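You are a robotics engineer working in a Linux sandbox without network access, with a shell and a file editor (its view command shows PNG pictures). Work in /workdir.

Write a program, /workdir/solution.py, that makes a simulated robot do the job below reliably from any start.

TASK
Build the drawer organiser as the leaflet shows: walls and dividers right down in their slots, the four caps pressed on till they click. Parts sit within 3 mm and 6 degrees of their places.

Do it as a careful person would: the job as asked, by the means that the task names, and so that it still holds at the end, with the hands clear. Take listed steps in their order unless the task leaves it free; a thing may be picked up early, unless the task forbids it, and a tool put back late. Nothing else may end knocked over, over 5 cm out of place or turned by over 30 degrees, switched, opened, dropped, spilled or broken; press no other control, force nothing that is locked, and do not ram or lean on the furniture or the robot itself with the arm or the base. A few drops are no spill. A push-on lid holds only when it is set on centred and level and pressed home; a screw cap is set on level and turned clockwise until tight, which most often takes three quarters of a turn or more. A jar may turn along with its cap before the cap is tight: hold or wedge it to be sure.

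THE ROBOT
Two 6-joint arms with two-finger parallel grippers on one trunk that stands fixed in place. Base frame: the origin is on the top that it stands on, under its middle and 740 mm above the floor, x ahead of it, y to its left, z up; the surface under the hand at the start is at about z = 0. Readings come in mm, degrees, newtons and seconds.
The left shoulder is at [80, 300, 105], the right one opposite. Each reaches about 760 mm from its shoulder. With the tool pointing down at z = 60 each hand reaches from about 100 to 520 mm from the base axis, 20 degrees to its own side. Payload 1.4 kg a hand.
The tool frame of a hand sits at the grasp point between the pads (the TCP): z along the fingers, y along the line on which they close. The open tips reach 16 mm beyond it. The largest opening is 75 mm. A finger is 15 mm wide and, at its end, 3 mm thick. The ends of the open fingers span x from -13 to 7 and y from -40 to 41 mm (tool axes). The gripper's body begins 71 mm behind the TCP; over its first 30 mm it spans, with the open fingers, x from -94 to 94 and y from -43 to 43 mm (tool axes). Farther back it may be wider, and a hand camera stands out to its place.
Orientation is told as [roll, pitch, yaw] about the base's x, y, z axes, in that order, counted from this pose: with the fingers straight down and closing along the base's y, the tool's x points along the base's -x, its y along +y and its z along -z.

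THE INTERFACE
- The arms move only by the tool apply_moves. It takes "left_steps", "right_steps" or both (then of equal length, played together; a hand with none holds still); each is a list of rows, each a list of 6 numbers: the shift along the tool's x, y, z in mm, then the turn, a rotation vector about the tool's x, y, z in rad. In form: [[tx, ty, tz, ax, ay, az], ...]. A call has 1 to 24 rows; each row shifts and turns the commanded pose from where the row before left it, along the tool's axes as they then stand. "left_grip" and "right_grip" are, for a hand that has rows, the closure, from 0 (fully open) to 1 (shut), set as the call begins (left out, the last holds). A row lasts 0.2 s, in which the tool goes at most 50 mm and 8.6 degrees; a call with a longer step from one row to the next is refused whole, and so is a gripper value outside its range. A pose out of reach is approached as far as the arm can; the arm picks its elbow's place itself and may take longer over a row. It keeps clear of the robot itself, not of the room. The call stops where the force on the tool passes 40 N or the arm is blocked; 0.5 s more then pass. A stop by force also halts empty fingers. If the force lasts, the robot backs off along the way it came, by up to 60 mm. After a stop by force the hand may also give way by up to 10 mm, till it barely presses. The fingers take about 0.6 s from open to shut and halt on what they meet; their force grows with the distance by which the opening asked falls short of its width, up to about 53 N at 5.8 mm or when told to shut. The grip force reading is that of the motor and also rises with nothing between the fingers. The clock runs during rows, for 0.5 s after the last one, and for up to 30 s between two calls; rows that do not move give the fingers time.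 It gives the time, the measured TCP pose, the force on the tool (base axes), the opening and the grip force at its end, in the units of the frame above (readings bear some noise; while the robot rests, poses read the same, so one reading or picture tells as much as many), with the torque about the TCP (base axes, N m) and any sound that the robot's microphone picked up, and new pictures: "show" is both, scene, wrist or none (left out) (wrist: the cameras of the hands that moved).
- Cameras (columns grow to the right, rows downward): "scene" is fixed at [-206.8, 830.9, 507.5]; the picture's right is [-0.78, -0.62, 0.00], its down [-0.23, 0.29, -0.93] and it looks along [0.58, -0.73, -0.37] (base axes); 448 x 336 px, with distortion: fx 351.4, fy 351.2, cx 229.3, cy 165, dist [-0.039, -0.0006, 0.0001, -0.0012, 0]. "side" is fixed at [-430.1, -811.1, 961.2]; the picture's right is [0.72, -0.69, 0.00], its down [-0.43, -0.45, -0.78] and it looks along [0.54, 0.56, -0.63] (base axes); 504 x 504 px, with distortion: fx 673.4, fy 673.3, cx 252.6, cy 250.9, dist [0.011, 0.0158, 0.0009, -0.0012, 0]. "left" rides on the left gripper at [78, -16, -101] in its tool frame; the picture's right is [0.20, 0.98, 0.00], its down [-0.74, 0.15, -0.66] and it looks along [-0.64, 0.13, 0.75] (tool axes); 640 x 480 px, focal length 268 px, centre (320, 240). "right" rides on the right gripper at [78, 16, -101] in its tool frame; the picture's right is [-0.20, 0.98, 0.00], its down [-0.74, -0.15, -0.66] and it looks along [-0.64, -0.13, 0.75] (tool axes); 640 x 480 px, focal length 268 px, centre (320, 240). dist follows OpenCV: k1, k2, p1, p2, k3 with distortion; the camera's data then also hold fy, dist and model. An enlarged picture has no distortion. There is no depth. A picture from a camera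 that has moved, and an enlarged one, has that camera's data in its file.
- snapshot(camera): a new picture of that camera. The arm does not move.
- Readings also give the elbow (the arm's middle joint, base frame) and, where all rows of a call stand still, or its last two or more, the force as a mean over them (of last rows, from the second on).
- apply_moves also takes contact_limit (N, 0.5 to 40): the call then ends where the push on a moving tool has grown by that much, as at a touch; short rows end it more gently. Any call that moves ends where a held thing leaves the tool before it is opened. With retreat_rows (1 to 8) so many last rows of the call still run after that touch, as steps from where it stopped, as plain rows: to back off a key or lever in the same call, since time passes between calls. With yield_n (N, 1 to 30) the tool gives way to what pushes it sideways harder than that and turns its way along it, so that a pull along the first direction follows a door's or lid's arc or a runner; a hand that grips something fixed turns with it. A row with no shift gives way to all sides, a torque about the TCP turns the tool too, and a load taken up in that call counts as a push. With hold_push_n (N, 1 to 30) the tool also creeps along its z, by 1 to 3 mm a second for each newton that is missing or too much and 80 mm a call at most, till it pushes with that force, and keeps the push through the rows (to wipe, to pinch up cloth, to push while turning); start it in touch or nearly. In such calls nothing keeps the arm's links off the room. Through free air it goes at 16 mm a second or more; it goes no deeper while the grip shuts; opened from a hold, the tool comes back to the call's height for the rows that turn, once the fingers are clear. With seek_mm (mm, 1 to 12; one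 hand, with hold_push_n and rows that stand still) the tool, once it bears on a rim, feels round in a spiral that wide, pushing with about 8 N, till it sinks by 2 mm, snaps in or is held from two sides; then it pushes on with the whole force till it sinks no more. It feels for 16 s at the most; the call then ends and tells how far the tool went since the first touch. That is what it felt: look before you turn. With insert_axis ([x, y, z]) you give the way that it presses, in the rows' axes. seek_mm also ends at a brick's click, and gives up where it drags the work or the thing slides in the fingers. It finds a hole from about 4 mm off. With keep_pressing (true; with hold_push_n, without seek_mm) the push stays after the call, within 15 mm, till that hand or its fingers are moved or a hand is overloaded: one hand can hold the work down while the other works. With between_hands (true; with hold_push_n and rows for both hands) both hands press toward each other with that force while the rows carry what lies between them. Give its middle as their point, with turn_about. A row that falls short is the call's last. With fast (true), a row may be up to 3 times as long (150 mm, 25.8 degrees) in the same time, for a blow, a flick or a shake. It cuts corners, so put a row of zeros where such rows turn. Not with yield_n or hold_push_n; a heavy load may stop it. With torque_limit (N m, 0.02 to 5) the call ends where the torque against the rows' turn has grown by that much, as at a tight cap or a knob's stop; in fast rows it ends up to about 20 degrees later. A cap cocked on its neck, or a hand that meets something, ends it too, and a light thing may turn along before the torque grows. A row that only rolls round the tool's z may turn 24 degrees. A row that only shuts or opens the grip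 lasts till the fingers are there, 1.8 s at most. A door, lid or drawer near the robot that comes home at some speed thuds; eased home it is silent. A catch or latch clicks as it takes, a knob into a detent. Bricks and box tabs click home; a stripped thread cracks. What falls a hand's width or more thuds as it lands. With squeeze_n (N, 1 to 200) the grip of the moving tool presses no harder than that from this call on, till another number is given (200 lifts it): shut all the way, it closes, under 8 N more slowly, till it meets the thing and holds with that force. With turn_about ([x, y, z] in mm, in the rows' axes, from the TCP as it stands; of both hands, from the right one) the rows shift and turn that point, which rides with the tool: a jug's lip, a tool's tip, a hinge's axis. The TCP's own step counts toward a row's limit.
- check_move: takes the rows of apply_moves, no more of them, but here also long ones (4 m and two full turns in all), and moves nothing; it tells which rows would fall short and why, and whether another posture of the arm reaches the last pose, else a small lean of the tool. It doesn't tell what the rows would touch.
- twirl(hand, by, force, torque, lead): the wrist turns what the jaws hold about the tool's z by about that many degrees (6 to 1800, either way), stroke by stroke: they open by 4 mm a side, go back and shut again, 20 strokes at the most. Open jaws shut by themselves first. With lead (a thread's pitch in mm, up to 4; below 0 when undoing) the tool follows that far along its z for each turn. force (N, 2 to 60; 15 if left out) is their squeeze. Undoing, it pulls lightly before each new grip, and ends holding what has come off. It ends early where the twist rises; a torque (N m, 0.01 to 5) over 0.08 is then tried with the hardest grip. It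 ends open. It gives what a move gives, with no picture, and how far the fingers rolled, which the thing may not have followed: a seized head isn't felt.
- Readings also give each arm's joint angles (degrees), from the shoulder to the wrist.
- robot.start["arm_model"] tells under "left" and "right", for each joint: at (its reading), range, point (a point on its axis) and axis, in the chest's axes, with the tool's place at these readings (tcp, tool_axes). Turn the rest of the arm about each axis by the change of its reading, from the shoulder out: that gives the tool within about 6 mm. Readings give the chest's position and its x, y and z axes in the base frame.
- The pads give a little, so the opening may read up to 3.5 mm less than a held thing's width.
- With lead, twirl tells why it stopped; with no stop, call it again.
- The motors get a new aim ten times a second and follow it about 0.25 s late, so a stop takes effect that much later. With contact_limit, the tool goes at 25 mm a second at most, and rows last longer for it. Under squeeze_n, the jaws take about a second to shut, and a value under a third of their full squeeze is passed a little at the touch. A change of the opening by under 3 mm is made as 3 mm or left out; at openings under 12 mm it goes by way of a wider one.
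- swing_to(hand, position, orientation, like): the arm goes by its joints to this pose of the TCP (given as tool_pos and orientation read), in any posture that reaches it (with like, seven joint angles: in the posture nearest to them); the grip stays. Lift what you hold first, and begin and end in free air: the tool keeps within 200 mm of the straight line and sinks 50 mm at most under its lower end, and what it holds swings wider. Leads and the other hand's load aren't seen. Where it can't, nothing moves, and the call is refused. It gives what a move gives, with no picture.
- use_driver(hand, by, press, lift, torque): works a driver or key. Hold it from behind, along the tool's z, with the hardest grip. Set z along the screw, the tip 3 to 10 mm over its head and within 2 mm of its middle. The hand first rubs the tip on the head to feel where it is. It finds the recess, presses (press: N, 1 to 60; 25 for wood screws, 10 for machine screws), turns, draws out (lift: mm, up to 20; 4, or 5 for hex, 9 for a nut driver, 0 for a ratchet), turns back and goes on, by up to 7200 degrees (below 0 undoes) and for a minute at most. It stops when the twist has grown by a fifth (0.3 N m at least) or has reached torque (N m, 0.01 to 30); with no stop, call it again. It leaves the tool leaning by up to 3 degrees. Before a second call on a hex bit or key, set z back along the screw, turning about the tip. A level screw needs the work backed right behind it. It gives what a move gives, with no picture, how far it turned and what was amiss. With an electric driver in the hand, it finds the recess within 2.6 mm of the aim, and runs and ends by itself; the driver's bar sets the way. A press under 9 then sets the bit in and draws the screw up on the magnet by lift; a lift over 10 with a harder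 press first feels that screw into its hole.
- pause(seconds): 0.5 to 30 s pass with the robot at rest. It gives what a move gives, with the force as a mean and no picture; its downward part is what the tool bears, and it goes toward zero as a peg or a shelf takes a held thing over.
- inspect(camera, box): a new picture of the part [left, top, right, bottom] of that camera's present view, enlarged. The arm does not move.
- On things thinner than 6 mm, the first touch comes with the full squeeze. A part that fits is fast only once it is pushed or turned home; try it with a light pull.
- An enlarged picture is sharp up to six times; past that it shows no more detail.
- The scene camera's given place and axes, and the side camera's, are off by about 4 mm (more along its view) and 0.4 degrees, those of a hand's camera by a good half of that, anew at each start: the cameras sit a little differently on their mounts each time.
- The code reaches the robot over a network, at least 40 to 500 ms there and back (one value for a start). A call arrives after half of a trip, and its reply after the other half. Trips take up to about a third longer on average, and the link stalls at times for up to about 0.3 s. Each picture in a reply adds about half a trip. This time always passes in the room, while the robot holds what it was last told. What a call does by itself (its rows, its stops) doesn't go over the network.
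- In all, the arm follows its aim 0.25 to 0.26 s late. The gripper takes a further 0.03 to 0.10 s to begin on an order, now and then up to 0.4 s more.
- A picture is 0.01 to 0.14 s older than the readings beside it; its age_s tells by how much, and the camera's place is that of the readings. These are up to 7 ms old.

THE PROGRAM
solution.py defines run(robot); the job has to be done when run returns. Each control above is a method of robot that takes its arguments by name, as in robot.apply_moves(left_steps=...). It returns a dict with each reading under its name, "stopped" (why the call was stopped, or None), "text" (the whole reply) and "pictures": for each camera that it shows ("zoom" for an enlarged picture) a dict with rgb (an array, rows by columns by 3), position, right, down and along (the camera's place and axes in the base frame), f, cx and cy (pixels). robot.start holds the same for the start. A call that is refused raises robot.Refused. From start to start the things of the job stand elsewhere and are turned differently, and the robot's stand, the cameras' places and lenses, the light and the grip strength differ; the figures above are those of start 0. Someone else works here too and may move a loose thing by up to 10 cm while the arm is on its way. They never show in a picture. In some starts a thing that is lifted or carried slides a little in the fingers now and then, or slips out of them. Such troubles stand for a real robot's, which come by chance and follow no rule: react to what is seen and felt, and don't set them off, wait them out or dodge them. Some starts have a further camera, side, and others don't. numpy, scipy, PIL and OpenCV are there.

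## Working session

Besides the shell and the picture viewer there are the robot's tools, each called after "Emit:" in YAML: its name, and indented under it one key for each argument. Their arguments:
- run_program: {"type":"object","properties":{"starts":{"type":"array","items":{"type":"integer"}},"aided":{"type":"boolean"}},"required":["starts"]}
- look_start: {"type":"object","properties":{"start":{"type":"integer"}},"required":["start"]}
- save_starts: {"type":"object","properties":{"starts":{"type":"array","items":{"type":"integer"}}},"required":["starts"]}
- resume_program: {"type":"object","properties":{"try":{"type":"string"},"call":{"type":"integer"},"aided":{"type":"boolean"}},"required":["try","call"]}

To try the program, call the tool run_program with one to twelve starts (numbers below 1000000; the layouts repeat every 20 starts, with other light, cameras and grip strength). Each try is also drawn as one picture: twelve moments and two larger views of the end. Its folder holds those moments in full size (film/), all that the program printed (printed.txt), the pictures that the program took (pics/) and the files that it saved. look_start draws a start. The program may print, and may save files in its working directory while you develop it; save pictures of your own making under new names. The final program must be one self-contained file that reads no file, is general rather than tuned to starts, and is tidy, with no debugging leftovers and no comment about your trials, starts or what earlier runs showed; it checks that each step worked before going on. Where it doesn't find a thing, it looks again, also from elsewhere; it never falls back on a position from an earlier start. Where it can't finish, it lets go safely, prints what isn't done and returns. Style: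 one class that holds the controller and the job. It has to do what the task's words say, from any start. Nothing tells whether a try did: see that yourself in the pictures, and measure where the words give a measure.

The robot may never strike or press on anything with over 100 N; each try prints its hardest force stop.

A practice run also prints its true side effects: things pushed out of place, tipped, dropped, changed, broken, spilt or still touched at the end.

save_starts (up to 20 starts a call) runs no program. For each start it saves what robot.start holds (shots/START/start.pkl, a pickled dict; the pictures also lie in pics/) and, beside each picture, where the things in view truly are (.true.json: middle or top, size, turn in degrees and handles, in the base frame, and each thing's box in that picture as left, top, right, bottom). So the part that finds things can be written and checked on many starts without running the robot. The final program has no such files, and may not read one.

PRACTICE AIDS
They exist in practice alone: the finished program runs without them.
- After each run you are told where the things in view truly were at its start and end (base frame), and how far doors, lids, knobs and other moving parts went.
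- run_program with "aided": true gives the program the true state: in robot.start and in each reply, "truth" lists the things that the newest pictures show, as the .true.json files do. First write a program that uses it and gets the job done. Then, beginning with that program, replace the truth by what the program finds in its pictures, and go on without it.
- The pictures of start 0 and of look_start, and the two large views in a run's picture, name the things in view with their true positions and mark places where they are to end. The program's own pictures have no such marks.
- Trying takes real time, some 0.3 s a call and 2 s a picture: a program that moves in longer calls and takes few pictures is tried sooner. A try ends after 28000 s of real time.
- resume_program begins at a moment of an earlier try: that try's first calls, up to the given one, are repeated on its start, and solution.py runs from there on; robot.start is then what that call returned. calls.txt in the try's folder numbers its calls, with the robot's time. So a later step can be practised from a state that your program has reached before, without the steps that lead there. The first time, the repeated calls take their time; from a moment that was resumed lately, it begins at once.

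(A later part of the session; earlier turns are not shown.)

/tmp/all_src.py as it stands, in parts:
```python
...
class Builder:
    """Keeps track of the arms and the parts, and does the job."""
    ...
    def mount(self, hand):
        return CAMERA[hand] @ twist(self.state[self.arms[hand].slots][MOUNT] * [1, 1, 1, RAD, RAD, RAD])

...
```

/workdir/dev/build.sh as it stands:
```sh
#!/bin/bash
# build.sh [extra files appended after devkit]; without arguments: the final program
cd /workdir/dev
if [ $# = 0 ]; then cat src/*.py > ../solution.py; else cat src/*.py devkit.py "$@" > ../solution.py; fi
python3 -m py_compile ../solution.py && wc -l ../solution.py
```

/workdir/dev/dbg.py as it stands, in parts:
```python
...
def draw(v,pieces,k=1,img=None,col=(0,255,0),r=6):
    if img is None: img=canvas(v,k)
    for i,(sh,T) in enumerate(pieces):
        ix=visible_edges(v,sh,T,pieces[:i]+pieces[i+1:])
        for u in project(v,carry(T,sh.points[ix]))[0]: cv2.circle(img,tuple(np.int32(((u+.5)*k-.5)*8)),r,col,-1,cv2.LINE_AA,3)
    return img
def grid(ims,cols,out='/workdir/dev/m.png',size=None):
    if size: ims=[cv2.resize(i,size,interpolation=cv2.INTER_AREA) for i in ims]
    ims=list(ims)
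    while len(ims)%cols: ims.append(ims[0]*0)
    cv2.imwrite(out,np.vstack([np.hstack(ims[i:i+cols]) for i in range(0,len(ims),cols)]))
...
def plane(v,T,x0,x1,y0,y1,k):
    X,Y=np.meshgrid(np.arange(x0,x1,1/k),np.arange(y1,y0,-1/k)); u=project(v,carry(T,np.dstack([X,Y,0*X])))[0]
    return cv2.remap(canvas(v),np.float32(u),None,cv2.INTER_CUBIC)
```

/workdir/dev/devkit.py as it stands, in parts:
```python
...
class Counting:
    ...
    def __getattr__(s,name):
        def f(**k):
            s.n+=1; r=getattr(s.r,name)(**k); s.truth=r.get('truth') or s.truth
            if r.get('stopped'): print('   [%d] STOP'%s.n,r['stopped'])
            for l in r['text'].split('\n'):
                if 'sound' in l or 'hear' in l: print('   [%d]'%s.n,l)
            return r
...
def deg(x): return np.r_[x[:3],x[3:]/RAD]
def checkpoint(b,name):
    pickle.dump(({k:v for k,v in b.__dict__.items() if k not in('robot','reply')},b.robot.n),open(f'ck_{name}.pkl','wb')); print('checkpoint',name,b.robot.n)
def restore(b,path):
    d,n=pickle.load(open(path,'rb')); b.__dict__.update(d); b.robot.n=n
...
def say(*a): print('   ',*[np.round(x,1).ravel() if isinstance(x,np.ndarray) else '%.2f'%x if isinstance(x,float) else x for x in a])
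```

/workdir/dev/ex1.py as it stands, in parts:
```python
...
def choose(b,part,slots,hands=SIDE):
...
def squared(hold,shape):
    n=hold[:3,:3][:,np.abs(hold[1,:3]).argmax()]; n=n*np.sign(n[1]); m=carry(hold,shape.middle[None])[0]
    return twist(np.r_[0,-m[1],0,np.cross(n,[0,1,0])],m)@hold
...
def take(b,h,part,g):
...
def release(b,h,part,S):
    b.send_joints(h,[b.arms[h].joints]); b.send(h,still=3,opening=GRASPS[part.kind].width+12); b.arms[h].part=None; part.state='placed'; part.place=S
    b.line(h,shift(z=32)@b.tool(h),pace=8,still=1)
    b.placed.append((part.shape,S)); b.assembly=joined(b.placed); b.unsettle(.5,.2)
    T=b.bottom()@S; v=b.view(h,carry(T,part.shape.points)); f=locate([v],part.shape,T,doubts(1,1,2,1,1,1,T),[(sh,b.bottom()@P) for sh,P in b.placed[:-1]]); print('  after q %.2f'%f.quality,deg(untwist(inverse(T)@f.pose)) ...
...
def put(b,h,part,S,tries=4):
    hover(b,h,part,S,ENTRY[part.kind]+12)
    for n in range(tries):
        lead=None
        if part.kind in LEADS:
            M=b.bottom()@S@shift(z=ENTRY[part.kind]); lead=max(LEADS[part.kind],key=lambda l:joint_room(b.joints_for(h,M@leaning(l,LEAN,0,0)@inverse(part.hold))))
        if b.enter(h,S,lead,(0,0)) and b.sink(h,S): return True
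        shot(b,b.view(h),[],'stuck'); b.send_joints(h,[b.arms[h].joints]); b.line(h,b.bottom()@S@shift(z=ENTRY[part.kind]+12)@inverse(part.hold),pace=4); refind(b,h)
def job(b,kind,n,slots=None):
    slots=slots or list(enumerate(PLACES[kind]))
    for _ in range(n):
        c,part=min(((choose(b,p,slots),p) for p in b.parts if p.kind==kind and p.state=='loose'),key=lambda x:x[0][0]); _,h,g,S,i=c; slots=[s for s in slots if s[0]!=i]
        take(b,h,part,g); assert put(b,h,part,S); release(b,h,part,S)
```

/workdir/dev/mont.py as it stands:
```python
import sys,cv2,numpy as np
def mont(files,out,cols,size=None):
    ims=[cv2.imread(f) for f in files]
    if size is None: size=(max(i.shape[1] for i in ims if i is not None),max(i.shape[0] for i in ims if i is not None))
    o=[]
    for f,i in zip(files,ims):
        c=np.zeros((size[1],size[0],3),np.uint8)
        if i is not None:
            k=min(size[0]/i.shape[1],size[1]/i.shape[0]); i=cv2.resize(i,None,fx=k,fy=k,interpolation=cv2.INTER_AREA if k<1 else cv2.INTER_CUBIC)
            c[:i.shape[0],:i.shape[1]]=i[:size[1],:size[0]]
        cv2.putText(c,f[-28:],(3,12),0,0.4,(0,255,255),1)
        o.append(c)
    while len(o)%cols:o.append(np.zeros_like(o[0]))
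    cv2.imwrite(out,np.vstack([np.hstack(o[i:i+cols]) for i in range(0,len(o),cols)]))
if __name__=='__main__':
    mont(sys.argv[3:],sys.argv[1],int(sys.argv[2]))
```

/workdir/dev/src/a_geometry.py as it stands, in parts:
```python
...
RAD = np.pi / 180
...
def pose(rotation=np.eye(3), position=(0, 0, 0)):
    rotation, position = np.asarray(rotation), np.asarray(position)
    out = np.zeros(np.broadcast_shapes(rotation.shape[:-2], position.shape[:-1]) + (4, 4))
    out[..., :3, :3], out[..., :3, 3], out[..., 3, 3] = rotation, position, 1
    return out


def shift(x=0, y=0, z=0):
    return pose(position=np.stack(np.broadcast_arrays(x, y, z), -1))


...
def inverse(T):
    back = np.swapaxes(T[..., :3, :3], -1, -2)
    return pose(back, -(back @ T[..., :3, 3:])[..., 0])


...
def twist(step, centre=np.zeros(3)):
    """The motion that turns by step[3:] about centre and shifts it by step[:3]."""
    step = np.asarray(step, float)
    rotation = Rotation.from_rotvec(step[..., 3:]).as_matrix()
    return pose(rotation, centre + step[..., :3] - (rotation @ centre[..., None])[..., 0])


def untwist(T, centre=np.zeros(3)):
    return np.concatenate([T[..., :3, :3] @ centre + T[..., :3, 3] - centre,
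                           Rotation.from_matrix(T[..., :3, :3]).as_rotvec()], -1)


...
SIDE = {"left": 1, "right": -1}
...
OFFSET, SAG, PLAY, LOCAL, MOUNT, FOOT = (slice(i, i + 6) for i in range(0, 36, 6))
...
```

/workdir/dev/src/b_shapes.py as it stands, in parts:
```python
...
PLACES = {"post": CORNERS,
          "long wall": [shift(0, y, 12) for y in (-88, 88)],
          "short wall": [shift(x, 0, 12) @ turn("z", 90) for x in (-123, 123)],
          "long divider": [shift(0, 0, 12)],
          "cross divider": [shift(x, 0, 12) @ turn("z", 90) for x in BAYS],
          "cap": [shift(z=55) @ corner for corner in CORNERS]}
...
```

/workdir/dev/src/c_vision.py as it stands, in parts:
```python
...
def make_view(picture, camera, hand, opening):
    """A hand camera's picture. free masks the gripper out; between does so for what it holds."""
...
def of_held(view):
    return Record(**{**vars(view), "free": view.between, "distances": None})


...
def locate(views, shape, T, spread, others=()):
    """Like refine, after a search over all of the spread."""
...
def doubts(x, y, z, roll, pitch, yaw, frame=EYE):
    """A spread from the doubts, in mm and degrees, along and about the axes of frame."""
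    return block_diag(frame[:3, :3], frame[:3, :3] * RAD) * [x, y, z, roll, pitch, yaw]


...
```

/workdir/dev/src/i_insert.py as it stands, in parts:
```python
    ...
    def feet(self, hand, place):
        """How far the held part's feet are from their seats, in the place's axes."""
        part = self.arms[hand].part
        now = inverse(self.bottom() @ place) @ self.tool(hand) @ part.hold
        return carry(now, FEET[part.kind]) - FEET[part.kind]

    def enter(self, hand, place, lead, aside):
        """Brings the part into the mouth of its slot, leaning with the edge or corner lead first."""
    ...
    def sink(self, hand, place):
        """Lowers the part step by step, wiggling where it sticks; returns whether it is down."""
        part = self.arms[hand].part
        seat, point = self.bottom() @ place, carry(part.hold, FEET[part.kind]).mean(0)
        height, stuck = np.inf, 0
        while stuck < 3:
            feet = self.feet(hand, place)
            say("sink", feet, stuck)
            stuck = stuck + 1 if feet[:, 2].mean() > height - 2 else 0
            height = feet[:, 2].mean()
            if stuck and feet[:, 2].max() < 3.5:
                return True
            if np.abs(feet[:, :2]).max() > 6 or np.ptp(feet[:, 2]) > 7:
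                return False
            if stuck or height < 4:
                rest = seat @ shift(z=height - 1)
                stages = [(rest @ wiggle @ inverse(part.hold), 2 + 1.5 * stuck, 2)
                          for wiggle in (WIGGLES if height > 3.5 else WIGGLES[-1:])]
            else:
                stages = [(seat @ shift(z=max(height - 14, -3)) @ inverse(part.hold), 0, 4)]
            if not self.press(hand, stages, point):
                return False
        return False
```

Emit:
resume_program:
  try: "015_start7"
  call: 126
  aided: true

```text
start 7: the program crashed; ended at 813 s after 304 calls; force stops 0; side effects: insert short0 is still touched; picture: runs/018_start7/film.png
truly, at the start (base frame, mm): organiser bottom middle [440.0, 56.0, 6.0], turned 89.0 degrees; corner post middle [405.0, 448.0, 41.0], turned -90.0 degrees; corner post middle [405.0, 386.0, 41.0], turned -90.0 degrees; corner post middle [405.0, 324.0, 41.0], turned -90.0 degrees; corner post middle [405.0, 262.0, 41.0], turned -90.0 degrees; long organiser wall middle [248.0, 355.0, 37.0], turned -90.0 degrees; short organiser wall middle [333.0, -158.0, 37.0], turned 12.0 degrees; long organiser wall middle [294.0, 355.0, 37.0], turned -90.0 degrees; short organiser wall middle [343.0, -205.0, 37.0], turned 12.0 degrees; long divider middle [340.0, 355.0, 37.0], turned -90.0 degrees; cross divider middle [352.0, -252.0, 37.0], turned 12.0 degrees; cross divider middle [362.0, -299.0, 37.0], turned 12.0 degrees; cross divider middle [372.0, -346.0, 37.0], turned 12.0 degrees; post cap middle [451.0, 465.0, 18.0], turned 60.0 degrees; post cap middle [500.0, 370.0, 18.0], turned -62.0 degrees; post cap middle [470.0, 324.0, 19.0], turned -90.0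 degrees
truly, at the end (base frame, mm): organiser bottom middle [439.0, 56.0, 6.0], turned 89.0 degrees; corner post middle [525.0, -68.0, 35.0], turned 89.0 degrees; corner post middle [529.0, 178.0, 35.0], turned -179.0 degrees; corner post middle [352.0, 181.0, 35.0], turned -91.0 degrees; corner post middle [349.0, -65.0, 35.0], turned -1.0 degrees; long organiser wall middle [527.0, 55.0, 40.0], turned -91.0 degrees; short organiser wall middle [433.0, 179.0, 107.0], turned -1.0 degrees; long organiser wall middle [351.0, 57.0, 40.0], turned -91.0 degrees; short organiser wall middle [437.0, -67.0, 40.0], turned -1.0 degrees; long divider middle [340.0, 355.0, 37.0], turned -90.0 degrees; cross divider middle [352.0, -253.0, 37.0], turned 12.0 degrees; cross divider middle [362.0, -300.0, 37.0], turned 12.0 degrees; cross divider middle [372.0, -347.0, 37.0], turned 12.0 degrees; post cap middle [451.0, 466.0, 18.0], turned 60.0 degrees; post cap middle [500.0, 370.0, 18.0], turned -62.0 degrees; post cap middle [470.0, 324.0, 19.0], turned -90.0 degrees
8 42.   3.5 -0.6 45.9] 0
    sink [-3.1 -0.3 42.8 -3.2  0.4 39.8] 1
    sink [ 3.2  0.6 41.6  3.1 -0.5 45.8] 0
    sink [-2.8  0.6 42.2 -2.8  1.1 39.9] 1
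    sink [ 2.9  1.1 41.2  2.9 -0.8 44.9] 0
    sink [-3.4 -0.1 42.3 -3.4  0.3 39.3] 1
    sink [ 4.   1.1 41.7  3.9 -0.3 46.6] 0
    sink [-2.1  0.8 41.6 -2.1  0.7 39.7] 1
    sink [ 3.1  1.5 41.4  3.1  0.  45.1] 0
    sink [-2.4  0.2 41.7 -2.4  0.8 39.3] 1
    sink [ 3.3  1.1 40.8  3.3 -0.3 44.4] 0
    sink [-1.4  0.1 41.1 -1.4  0.5 39.1] 1
    sink [ 3.6 -0.2 40.9  3.5 -1.7 44.7] 0
    sink [-1.5 -0.1 41.5 -1.5  0.2 39.8] 1
    sink [ 3.7  1.1 41.3  3.6  0.  45.1] 0
    sink [-1.8  0.2 41.4 -1.8  0.3 39.1] 1
    sink [ 3.7  0.1 40.9  3.6 -1.7 45. ] 0
    sink [-2.5 -0.  42.2 -2.6  0.5 39.2] 1
    sink [ 4.   0.4 41.2  4.  -1.2 46. ] 0
    sink [-2.6 -0.6 42.  -2.6 -0.8 39.6] 1
    sink [ 3.6  0.8 40.6  3.5 -0.5 44.7] 0
    sink [-2.1  0.3 41.4 -2.1  0.9 39.5] 1
    sink [ 4.   0.6 41.2  3.9 -1.  46. ] 0
    sink [-1.5  0.3 42.  -1.5  0.4 40.9] 1
    sink [ 3.9  1.1 41.   3.8 -0.  45.6] 0
    sink [-2.5 -0.  41.8 -2.6  0.6 39. ] 1
    sink [ 3.2  0.9 40.8  3.2 -0.5 44.1] 0
    sink [-1.7  0.2 41.6 -1.7  0.5 39.9] 1
    sink [-1.   0.9 40.3 -1.   1.7 37.7] 2
  plate True q 0.67 (1, 0.4) [-1.14  1.02  0.12]
    over [ 0.3  1.9 60.2  0.3  2.  60.3]
    sink [-0.6 -1.2 45.  -0.6 -1.1 45.5] 0
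    sink [ 1.4  3.7 41.6  1.3  3.8 44.1] 0
    sink [ 2.1  4.3 42.   2.1  4.4 45.5] 0
    sink [-2.7  1.3 41.3 -2.7  1.3 39.1] 1
    sink [ 3.7  3.4 41.2  3.6  2.  45.6] 0
    sink [-3.6 -0.3 40.5 -3.6  0.3 37.6] 1
    sink [ 3.1  1.1 40.1  3.1 -0.2 44.2] 0
    sink [-0.2 -1.6 39.  -0.2 -2.  37.9] 1
    sink [ 4.5  0.4 39.1  4.4 -1.6 43.9] 0
    sink [-1.8 -0.4 40.5 -1.8  0.3 38.9] 1
    sink [-1.7  0.3 39.3 -1.7  0.3 37.9] 2
  plate True q 0.67 (1, 0.4) [-0.16  0.12 -0.2 ]
Traceback (most recent call last):
  File "solution.py", line 1127, in run
    job(b,'long wall',1,[(0,shift(0,-S[1,3],12)@pose(S[:3,:3]))]); job(b,'short wall',2); checkpoint(b,'walls')
                                                                   ~~~^^^^^^^^^^^^^^^^^^
  File "solution.py", line 1121, in job
    take(b,h,part,g); assert put(b,h,part,S); release(b,h,part,S)
                             ~~~^^^^^^^^^^^^
AssertionError
```

```bash
cd /workdir; grep -v "hold q\|width\|plate True" runs/018_start7/printed.txt | sed 's/  */ /g' | head -50
```

```text
 over [ 0. 4.3 59.2 0. 2.3 59.4]
 sink [-1.2 -0.3 44.5 -1.3 0.4 42.8] 0
 sink [-1.1 -0.1 30.5 -1.1 0.8 28.8] 0
 sink [-0.7 -0.1 16. -0.7 -1. 15.1] 0
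 sink [-0.9 0.3 1.8 -0.9 -0.6 1. ] 0
 sink [-0.3 -0.4 -0.6 -0.3 -1.4 -0.6] 0
 after q 0.79 [ 0.6 -0.42 -0.32 0.04 -1.04 -0.37]
take long wall right q 0.88 [ 0.02 0.05 -0.19 0.31 -0.09 0.21] tool [241.8 313.81 44.57 38.77 -39.2 83.14]
 over [ 0.1 1.8 58.1 0.1 1.7 58.8]
 sink [-1.8 -1.6 48.9 -1.8 -0.4 47.4] 0
 sink [-4.3 1. 48.9 -4.4 2.8 42.6] 0
 sink [-4.2 1.2 48.5 -4.3 2.7 42.2] 0
 sink [-2. 0.8 46.6 -2. 1.7 44.8] 1
 sink [ 2.3 -1.3 34.6 2.3 -1.9 37.3] 2
 sink [-5.9 -0.1 37.2 -6.1 2.7 29.2] 0
 over [ 0.7 -0.9 55.8 0.7 -0. 57.4]
 sink [ 0.9 -1. 41.9 0.9 -2.3 42.9] 0
 sink [-2.4 0.2 37.6 -2.4 1.8 33.6] 0
 sink [-4.5 1. 37.7 -4.6 3.7 30. ] 0
 over [ 1.4 -0.3 56.1 1.4 0.2 57.8]
 sink [ 2.1 0.3 43.1 2. -1.5 45. ] 0
 sink [ 0.8 0.3 27.9 0.8 -0.4 28.5] 0
 sink [ 1. 1.1 14.9 1. 0.2 15.6] 0
 sink [-1.1 0. 9.4 -1.2 0.2 5.9] 0
 sink [-1.2 0.2 9.1 -1.2 0.3 5.6] 0
 sink [ 4.6 2.3 -0.4 4.5 0.3 4.8] 1
 sink [3.6 3.5 1.1 3.5 0.1 4.8] 0
 sink [3.9 3.3 0. 3.9 0.1 4.5] 1
 sink [ 4. 3.2 -1.5 3.9 0.4 3.4] 2
 after q 0.89 [0.52 0.34 0.01 0.07 0.05 0.09]
take short wall right q 0.80 [-0.01 0.1 -0.23 -0.03 -0.31 -0.19] tool [ 314.43 -212.11 48.33 0.99 -9.97 11.33]
 over [ 0.7 2.3 59.7 0.7 2.9 60.3]
 sink [-0.4 -0.3 45.1 -0.4 -0.3 45.4] 0
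 sink [ 0.1 0.4 29.7 0.1 0.6 29.7] 0
 sink [ 0.4 0.2 14.4 0.4 0.2 14.6] 0
 sink [ 0.3 0.3 -0.9 0.3 0.1 -0.3] 0
 sink [-0.5 0.2 -3.2 -0.5 -0.1 -3.8] 0
 sink [-0.4 0.3 -3.2 -0.4 0.1 -3.6] 0
 after q 0.83 [ 2.37 0.55 -2.22 0.1 -0.83 -0.07]
take short wall right q 0.72 [ 1.2 -0.04 0.68 -0.25 -0.15 -0.1 ] tool [ 297.48 -166.51 53. 5.95 -59.8 10.3 ]
 over [-0.3 3. 59.9 -0.3 3. 60.1]
 sink [ 0.6 0.1 50.8 0.6 0.9 51.9] 0
 sink [ 2.3 2.7 50.4 2.3 2.3 53.5] 0
 sink [-3. -0.2 50.8 -3.1 1.1 48.5] 1
 sink [ 2.7 1. 50.1 2.6 0.5 54.6] 0
 sink [-3.8 0.6 49.7 -3.8 1.8 47. ] 1
 sink [ 2.6 1.8 50.2 2.5 1.6 54.2] 0
 sink [-2.9 0.8 49.8 -2.9 1.1 47. ] 1
 sink [ 4. 1.6 50.6 3.9 0.3 55.6] 0
 sink [-3.4 0.2 50.5 -3.4 1.6 47.8] 1
```

```bash
cd /workdir; S=($(ls runs/018_start7/o*stuck.jpg)); F=($(ls runs/018_start7/film/*)); echo ${S[@]} | tr ' ' '\n' | cut -d/ -f3 | tr '\n' ' '; grep "hold q" runs/018_start7/printed.txt | tail -4; python3 dev/mont.py dev/m.png 2 ${S[0]} ${S[2]} ${S[-1]} ${F[-2]}
```

```text
o0171_stuck.jpg o0184_stuck.jpg o0342_stuck.jpg o0360_stuck.jpg o0405_stuck.jpg o0427_stuck.jpg   hold q 0.90 n 81 [-0.06 -0.92  2.1  -0.91  0.77  0.04] off square [-0.95 -0.91  0.05]
  hold q 0.90 n 83 [-0.53 -0.05  1.09  0.02  0.04  0.01] off square [-1.01 -0.89  0.06]
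  hold q 0.81 n 84 [ 0.13 -1.    1.56 -0.35 -0.47 -0.22] off square [-1.01 -0.34 -0.22]
  hold q 0.87 n 83 [ 0.26  0.    0.19 -0.03  0.01  0.  ] off square [-1.01 -0.38 -0.22]
```

View /workdir/dev/m.png

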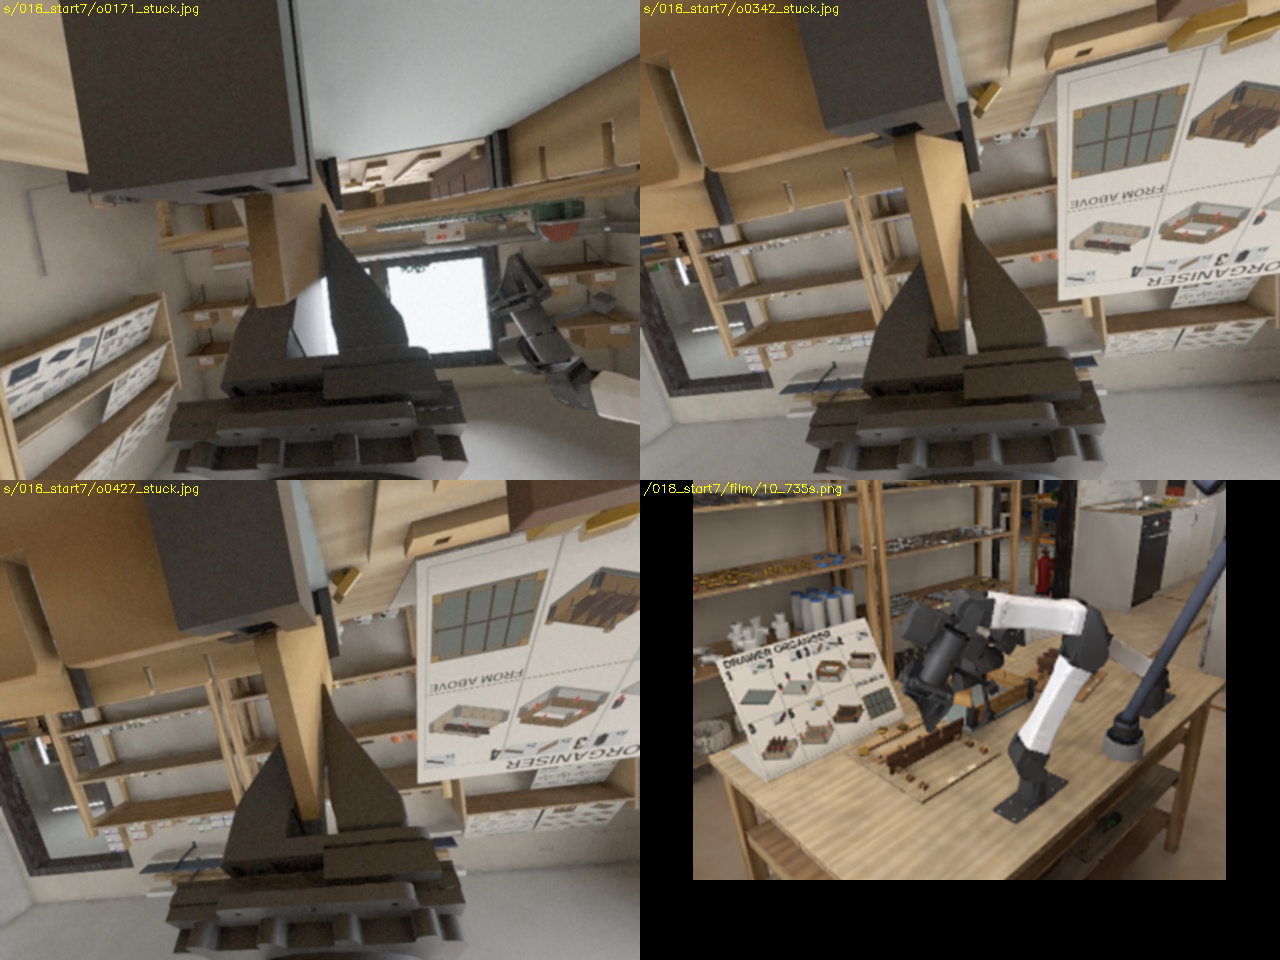

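```bash
cd /workdir/dev; export OMP_NUM_THREADS=1 OPENBLAS_NUM_THREADS=1
python3 - <<'EOF'
s=open('devkit.py').read()
s=s.replace("            if r.get('stopped')","""            with open('log.txt','a') as o:
                hs=[h for h in SIDE if h+'_steps' in k]
                o.write('%d %s '%(s.n,name)+' '.join('%s rows %d pos %s F %s M %s w %s J %s'%(h,len(k[h+'_steps']),r[h+'_tool_pos'],r[h+'_force'],r[h+'_moment'],r[h+'_grip_width'],r[h+'_joint angles']) for h in hs)+' '+' / '.join(l for l in r['text'].split('\\n') if not l.startswith(('left_','right_','chest','time','truth')))[:300]+'\\n')
            if r.get('stopped')""")
open('devkit.py','w').write(s)
s=open('src/i_insert.py').read()
s=s.replace("""            stuck = stuck + 1 if feet[:, 2].mean() > height - 2 else 0
            height = feet[:, 2].mean()
""","""            height = feet[:, 2].mean()
            stuck, lowest = (0, height) if height < lowest - 3 else (stuck + 1, lowest)
""").replace("height, stuck = np.inf, 0","lowest, stuck = np.inf, 0").replace('say("sink", feet, stuck)','say("sink", self.robot.n, feet, stuck)')
open('src/i_insert.py','w').write(s)
EOF
cat > ex2run.py <<'EOF'
def run(robot):
    b=Builder(Counting(robot)); restore(b,'/workdir/runs/015_start7/ck_wall.pkl'); h='left'; part=b.arms[h].part; S=b.S
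    assert put(b,h,part,S); release(b,h,part,S)
    job(b,'long wall',1,[(0,shift(0,-S[1,3],12)@pose(S[:3,:3]))]); checkpoint(b,'long')
    slots=list(enumerate(PLACES['short wall']))
    for _ in range(2):
        c,part=min(((choose(b,p,slots),p) for p in b.parts if p.kind=='short wall' and p.state=='loose'),key=lambda x:x[0][0]); _,h,g,S,i=c; slots=[s for s in slots if s[0]!=i]
        take(b,h,part,g); b.S=S; checkpoint(b,'short')
        if not put(b,h,part,S,1): break
        release(b,h,part,S)
EOF
./build.sh ex1.py ex2run.py
```

```text
1134 ../solution.py
```

Emit:
resume_program:
  try: "015_start7"
  call: 126
  aided: true

```text
start 7: the program ran to its end; ended at 368 s after 78 calls; force stops 0; side effects: insert short1 is still touched; picture: runs/019_start7/film.png
truly, at the start (base frame, mm): organiser bottom middle [440.0, 56.0, 6.0], turned 89.0 degrees; corner post middle [405.0, 448.0, 41.0], turned -90.0 degrees; corner post middle [405.0, 386.0, 41.0], turned -90.0 degrees; corner post middle [405.0, 324.0, 41.0], turned -90.0 degrees; corner post middle [405.0, 262.0, 41.0], turned -90.0 degrees; long organiser wall middle [248.0, 355.0, 37.0], turned -90.0 degrees; short organiser wall middle [333.0, -158.0, 37.0], turned 12.0 degrees; long organiser wall middle [294.0, 355.0, 37.0], turned -90.0 degrees; short organiser wall middle [343.0, -205.0, 37.0], turned 12.0 degrees; long divider middle [340.0, 355.0, 37.0], turned -90.0 degrees; cross divider middle [352.0, -252.0, 37.0], turned 12.0 degrees; cross divider middle [362.0, -299.0, 37.0], turned 12.0 degrees; cross divider middle [372.0, -346.0, 37.0], turned 12.0 degrees; post cap middle [451.0, 465.0, 18.0], turned 60.0 degrees; post cap middle [500.0, 370.0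, 18.0], turned -62.0 degrees; post cap middle [470.0, 324.0, 19.0], turned -90.0 degrees
truly, at the end (base frame, mm): organiser bottom middle [440.0, 56.0, 6.0], turned 89.0 degrees; corner post middle [526.0, -68.0, 35.0], turned 88.0 degrees; corner post middle [530.0, 178.0, 35.0], turned 179.0 degrees; corner post middle [354.0, 181.0, 35.0], turned -91.0 degrees; corner post middle [350.0, -65.0, 35.0], turned 1.0 degrees; long organiser wall middle [528.0, 55.0, 40.0], turned -91.0 degrees; short organiser wall middle [333.0, -158.0, 37.0], turned 12.0 degrees; long organiser wall middle [352.0, 58.0, 40.0], turned -91.0 degrees; short organiser wall middle [437.0, -66.0, 110.0], turned -1.0 degrees; long divider middle [340.0, 355.0, 37.0], turned -90.0 degrees; cross divider middle [352.0, -252.0, 37.0], turned 12.0 degrees; cross divider middle [362.0, -299.0, 37.0], turned 12.0 degrees; cross divider middle [372.0, -346.0, 37.0], turned 12.0 degrees; post cap middle [451.0, 466.0, 18.0], turned 60.0 degrees; post cap middle [500.0, 370.0, 18.0], turned -62.0 degrees; post cap middle [470.0, 324.0, 19.0], turned -90.0 degrees
  plate True q 0.90 (1, 0.4) [ 0.01  0.01 -0.03]
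  hold q 0.86 n 99 [-0.22 -0.08 -0.35 -0.03 -0.4   0.07] off square [0.27 0.07 0.36]
    over [ 0.   1.9 59.3  0.   2.  59.8]
    sink 135 [-1.1 -0.4 43.9 -1.1 -0.4 43.3] 0
    sink 136 [-1.  -0.2 29.2 -1.  -0.  28.6] 0
    sink 137 [-1.   0.1 14.6 -1.   0.1 14. ] 0
    sink 138 [-1.1 -0.1  0.2 -1.1  0.   0. ] 0
    sink 139 [-0.4 -0.1 -0.1 -0.4 -0.4  0.1] 0
  after q 0.81 [ 0.42  0.17 -0.11  0.03 -0.86 -0.13]
take long wall right q 0.88 [ 1.72 -0.15  0.36  0.5   0.04  0.13] tool [241.8  313.81  44.57  38.77 -39.2   83.14]
  width 5.2 moved [-0.35  1.51 -0.6  -0.56  0.07 -0.18]
  hold q 0.92 n 92 [-1.14  0.24 -1.76  0.22 -0.78 -0.33] off square [ 0.23  0.23 -0.32]
  plate True q 0.78 (1, 0.4) [0.14 0.37 0.06]
  hold q 0.89 n 86 [ 0.28  0.09 -0.27 -0.27  0.08 -0.09] off square [ 0.32 -0.04 -0.41]
    over [ 0.3  2.3 59.9  0.3  2.4 60.2]
    sink 166 [-4.   1.5 57.  -4.1  2.1 51.2] 0
    sink 167 [-5.7  1.2 56.6 -5.8  4.  49.1] 0
  plate True q 0.77 (1, 0.4) [0.07 0.11 0.17]
    over [-0.1  2.2 58.8 -0.1  2.1 59.4]
    sink 175 [ 0.1 -0.8 41.4  0.  -1.4 43.8] 0
    sink 176 [ 0.4 -0.9 23.5  0.4 -1.  25. ] 0
    sink 177 [ 0.5 -0.1  7.3  0.5 -0.6  8.4] 0
    sink 178 [-2.3 -1.6  2.2 -2.3 -0.4 -0.4] 0
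    sink 179 [-0.7 -1.6  0.9 -0.7 -0.5  0.4] 0
  after q 0.89 [-2.92 -0.83 -1.48 -0.28  0.11  0.26]
checkpoint long 183
take short wall right q 0.77 [ 0.31  0.4  -0.71  0.14  0.11 -0.17] tool [ 314.43 -212.11   48.33    0.99   -9.97   11.33]
  width 5.2 moved [ 0.29  0.81  0.05 -0.29  0.09 -0.23]
  hold q 0.89 n 85 [ 0.27 -1.38  3.95 -1.01  1.07  0.39] off square [-1.45 -1.    0.4 ]
checkpoint short 190
  plate True q 0.84 (1, 0.4) [-0.2   1.08 -0.15]
  hold q 0.91 n 85 [-0.37 -0.04  0.09 -0.01 -0.03 -0.13] off square [-1.49 -1.02  0.28]
    over [-0.   2.1 59.7 -0.   2.1 59.3]
    sink 196 [ 2.6 -0.9 47.5  2.6 -1.2 48.7] 0
    sink 197 [ 4.5  1.9 43.5  4.4  1.6 48.1] 0
    sink 198 [ 3.9  1.2 44.5  3.9  1.7 47. ] 1
    sink 199 [ 3.9  2.4 44.4  3.8  2.1 47.4] 2
  plate True q 0.85 (1, 0.4) [ 0.24  0.22 -0.12]
```

```bash
cd /workdir; grep -E "^(166|167|19[4-9]) " runs/019_start7/log.txt | cut -c1-260; S=($(ls runs/019_start7/o*stuck.jpg)); D=($(ls runs/019_start7/o*hold.jpg)); H=($(ls runs/019_start7/o*hover.jpg)); python3 dev/mont.py dev/m.png 2 ${S[0]} ${S[-1]} ${D[-1]} ${H[-1]}
```

```text
166 apply_moves right rows 16 pos [524.7, 20.2, 110.0] F [-3.5, -0.7, 0.6] M [0.15, -0.04, 0.03] w 5.2 J [25.2, 47.5, 0.0, 50.5, 49.7, 46.3, -48.1] right joints allow a turn about the tool's z of: [170.0, -70.0]
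167 apply_moves right rows 4 pos [525.3, 22.2, 108.5] F [1.4, -0.2, 3.1] M [0.26, 0.03, 0.02] w 5.2 J [25.3, 47.8, 0.0, 50.4, 49.3, 45.8, -48.5] right joints allow a turn about the tool's z of: [170.0, -70.0]
194 apply_moves right rows 6 pos [418.4, -63.7, 118.8] F [-0.6, -0.5, -1.9] M [-0.03, -0.03, -0.02] w 5.2 J [29.4, 27.7, 0.0, 71.5, 64.2, 88.4, 35.1] right joints allow a turn about the tool's z of: [80.0, -160.0]
195 apply_moves right rows 1 pos [419.9, -65.3, 121.7] F [6.0, 3.9, 0.6] M [-0.03, 0.02, -0.05] w 5.2 J [28.9, 27.3, 0.0, 71.6, 63.9, 87.8, 34.9] right joints allow a turn about the tool's z of: [80.0, -160.0]
196 apply_moves right rows 16 pos [420.6, -58.3, 109.2] F [-0.6, 0.0, 1.9] M [0.03, -0.07, 0.0] w 5.2 J [33.0, 33.4, 0.0, 64.0, 70.1, 96.8, 37.0] right joints allow a turn about the tool's z of: [80.0, -160.0]
197 apply_moves right rows 4 pos [421.6, -55.5, 107.0] F [1.1, 1.0, 5.9] M [-0.01, -0.34, 0.08] w 5.2 J [33.4, 32.6, 0.0, 65.9, 68.0, 97.4, 37.2] right joints allow a turn about the tool's z of: [80.0, -160.0]
198 apply_moves right rows 10 pos [422.6, -57.0, 106.8] F [-5.9, -3.3, -0.2] M [-0.06, -0.32, -0.07] w 5.2 J [33.2, 33.8, 0.0, 63.9, 69.7, 97.5, 37.1] right joints allow a turn about the tool's z of: [80.0, -160.0]
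199 apply_moves right rows 10 pos [422.6, -56.5, 107.1] F [2.8, 2.6, 6.5] M [-0.07, -0.38, 0.0] w 5.2 J [33.2, 33.5, 0.0, 64.4, 69.3, 97.4, 37.4] right joints allow a turn about the tool's z of: [80.0, -160.0]
```

View /workdir/dev/m.png

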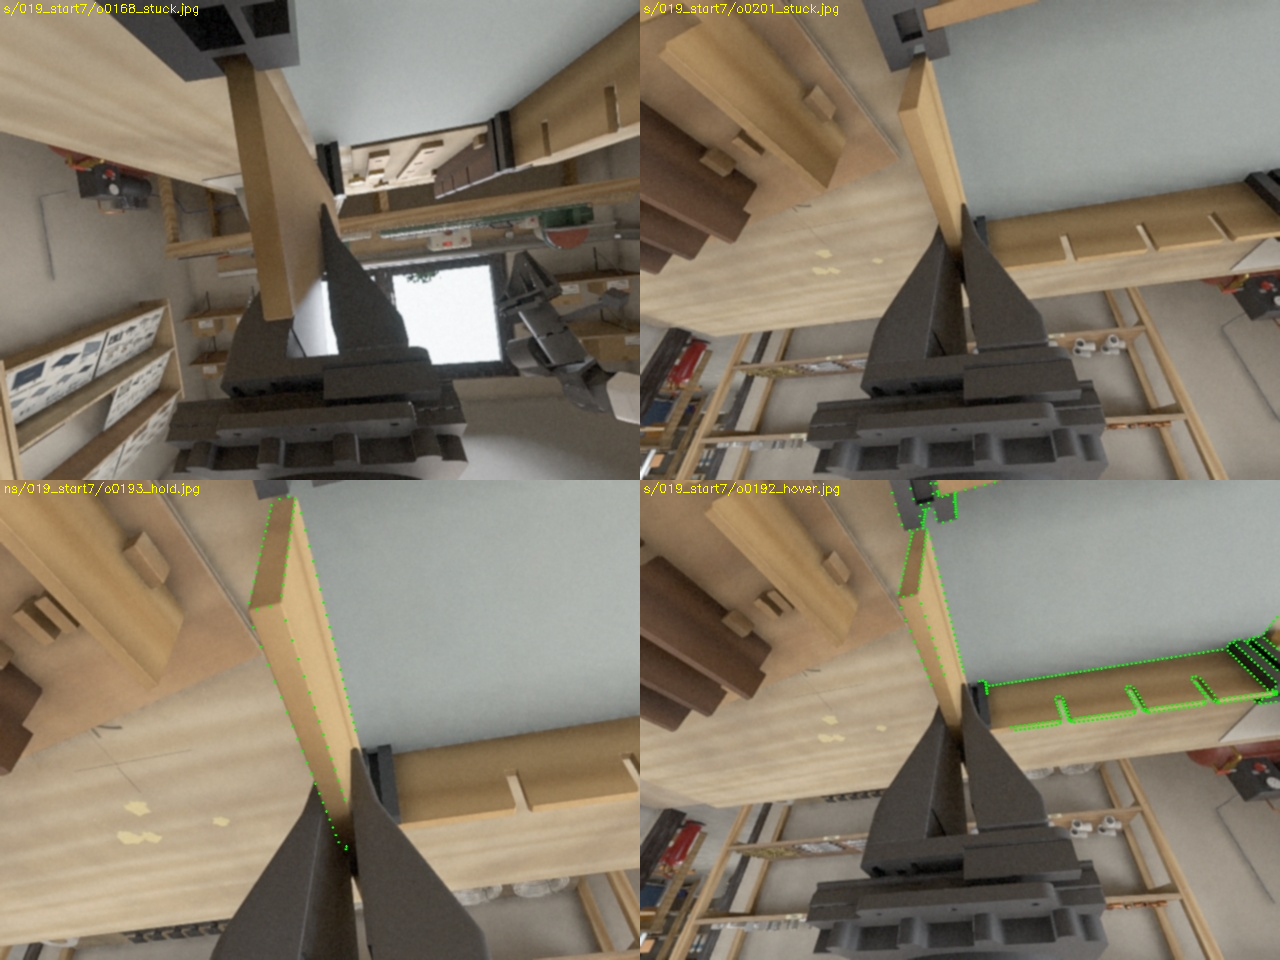

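```bash
cd /workdir/dev; export OMP_NUM_THREADS=1 OPENBLAS_NUM_THREADS=1
ls ../runs/019_start7/pics | grep png | tr '\n' ' '; cat > t.py <<'EOF'
from dbg import *
import json
exec(open('ex1.py').read())
d,n=pickle.load(open('/workdir/runs/019_start7/ck_short.pkl','rb'))
b=Builder.__new__(Builder); b.__dict__.update(d); h='right'; part=b.arms[h].part
fs=sorted(glob.glob('/workdir/runs/019_start7/pics/*_zoom.png')); f=fs[-2]; j=json.load(open(f[:-3]+'json')); print(f,j)
pic=dict(rgb=cv2.imread(f)[...,::-1],f=j['f'],cx=j['cx'],cy=j['cy'])
v=of_held(make_view(pic,b.mount(h),h,5.2)); H0=squared(twist(np.r_[-.27,0,-3.95,0,-1.07*RAD,0])@part.hold,part.shape); ims=[]
print('mount',b.state[b.arms[h].slots][MOUNT],np.sqrt(np.diag(b.doubt))[b.arms[h].slots][MOUNT]); print('left ',b.state[b.arms['left'].slots][MOUNT])
for D,H in (((1.5,.7,1.5,.5,2,.5),H0),((3,.01,3,.01,2,.01),H0),((3,.01,3,.01,2,.01),shift(y=.27)@H0),((3,.01,3,.01,2,.01),shift(y=-.5)@H0),((.01,)*6,H0)):
    r=locate([v],part.shape,H,doubts(*D)); print(D,'q %.2f'%r.quality,deg(untwist(r.pose@inverse(H0))) if 0 else np.r_[untwist(r.pose@inverse(H0))[:3],untwist(r.pose@inverse(H0))[3:]/RAD]); ims.append(draw(v,[(part.shape,r.pose)],2,r=10)[:760,420:800])
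grid([ims[0],ims[2],ims[4]],3)
EOF
python3 t.py
```

```text
154_zoom.png 156_left.png 157_zoom.png 172_zoom.png 178_zoom.png 188_zoom.png 190_right.png 191_zoom.png 200_right.png 203_right.png 216_zoom.png 220_zoom.png 224_zoom.png 226_right.png 227_zoom.png 236_right.png 239_right.png /workdir/runs/019_start7/pics/224_zoom.png {'position': [227.5, -204.1, 168.0], 'right': [0.0551, 0.9963, 0.0656], 'down': [0.5992, -0.0855, 0.796], 'along': [0.7987, -0.0045, -0.6017], 'f': 437.5, 'cx': 344.5, 'cy': 320.0, 'age_s': 0.044}
mount [ 0.77 -0.07 -3.33  0.19  0.25  0.12] [0.68 0.8  1.14 0.08 0.16 0.19]
left  [-1.26  0.23  5.98  0.06 -0.07  0.01]
(1.5, 0.7, 1.5, 0.5, 2, 0.5) q 0.89 [ 0.46 -0.98  2.22 -0.79  0.66  0.21]
(3, 0.01, 3, 0.01, 2, 0.01) q 0.70 [ 1.09 -0.01 -2.06 -0.01  0.04 -0.01]
(3, 0.01, 3, 0.01, 2, 0.01) q 0.65 [ 1.25  0.26 -3.32  0.01 -0.18 -0.02]
(3, 0.01, 3, 0.01, 2, 0.01) q 0.71 [ 0.66 -0.48 -0.46 -0.   -0.04  0.03]
(0.01, 0.01, 0.01, 0.01, 0.01, 0.01) q 0.27 [-0.02 -0.05 -0.   -0.02  0.01 -0.03]
```

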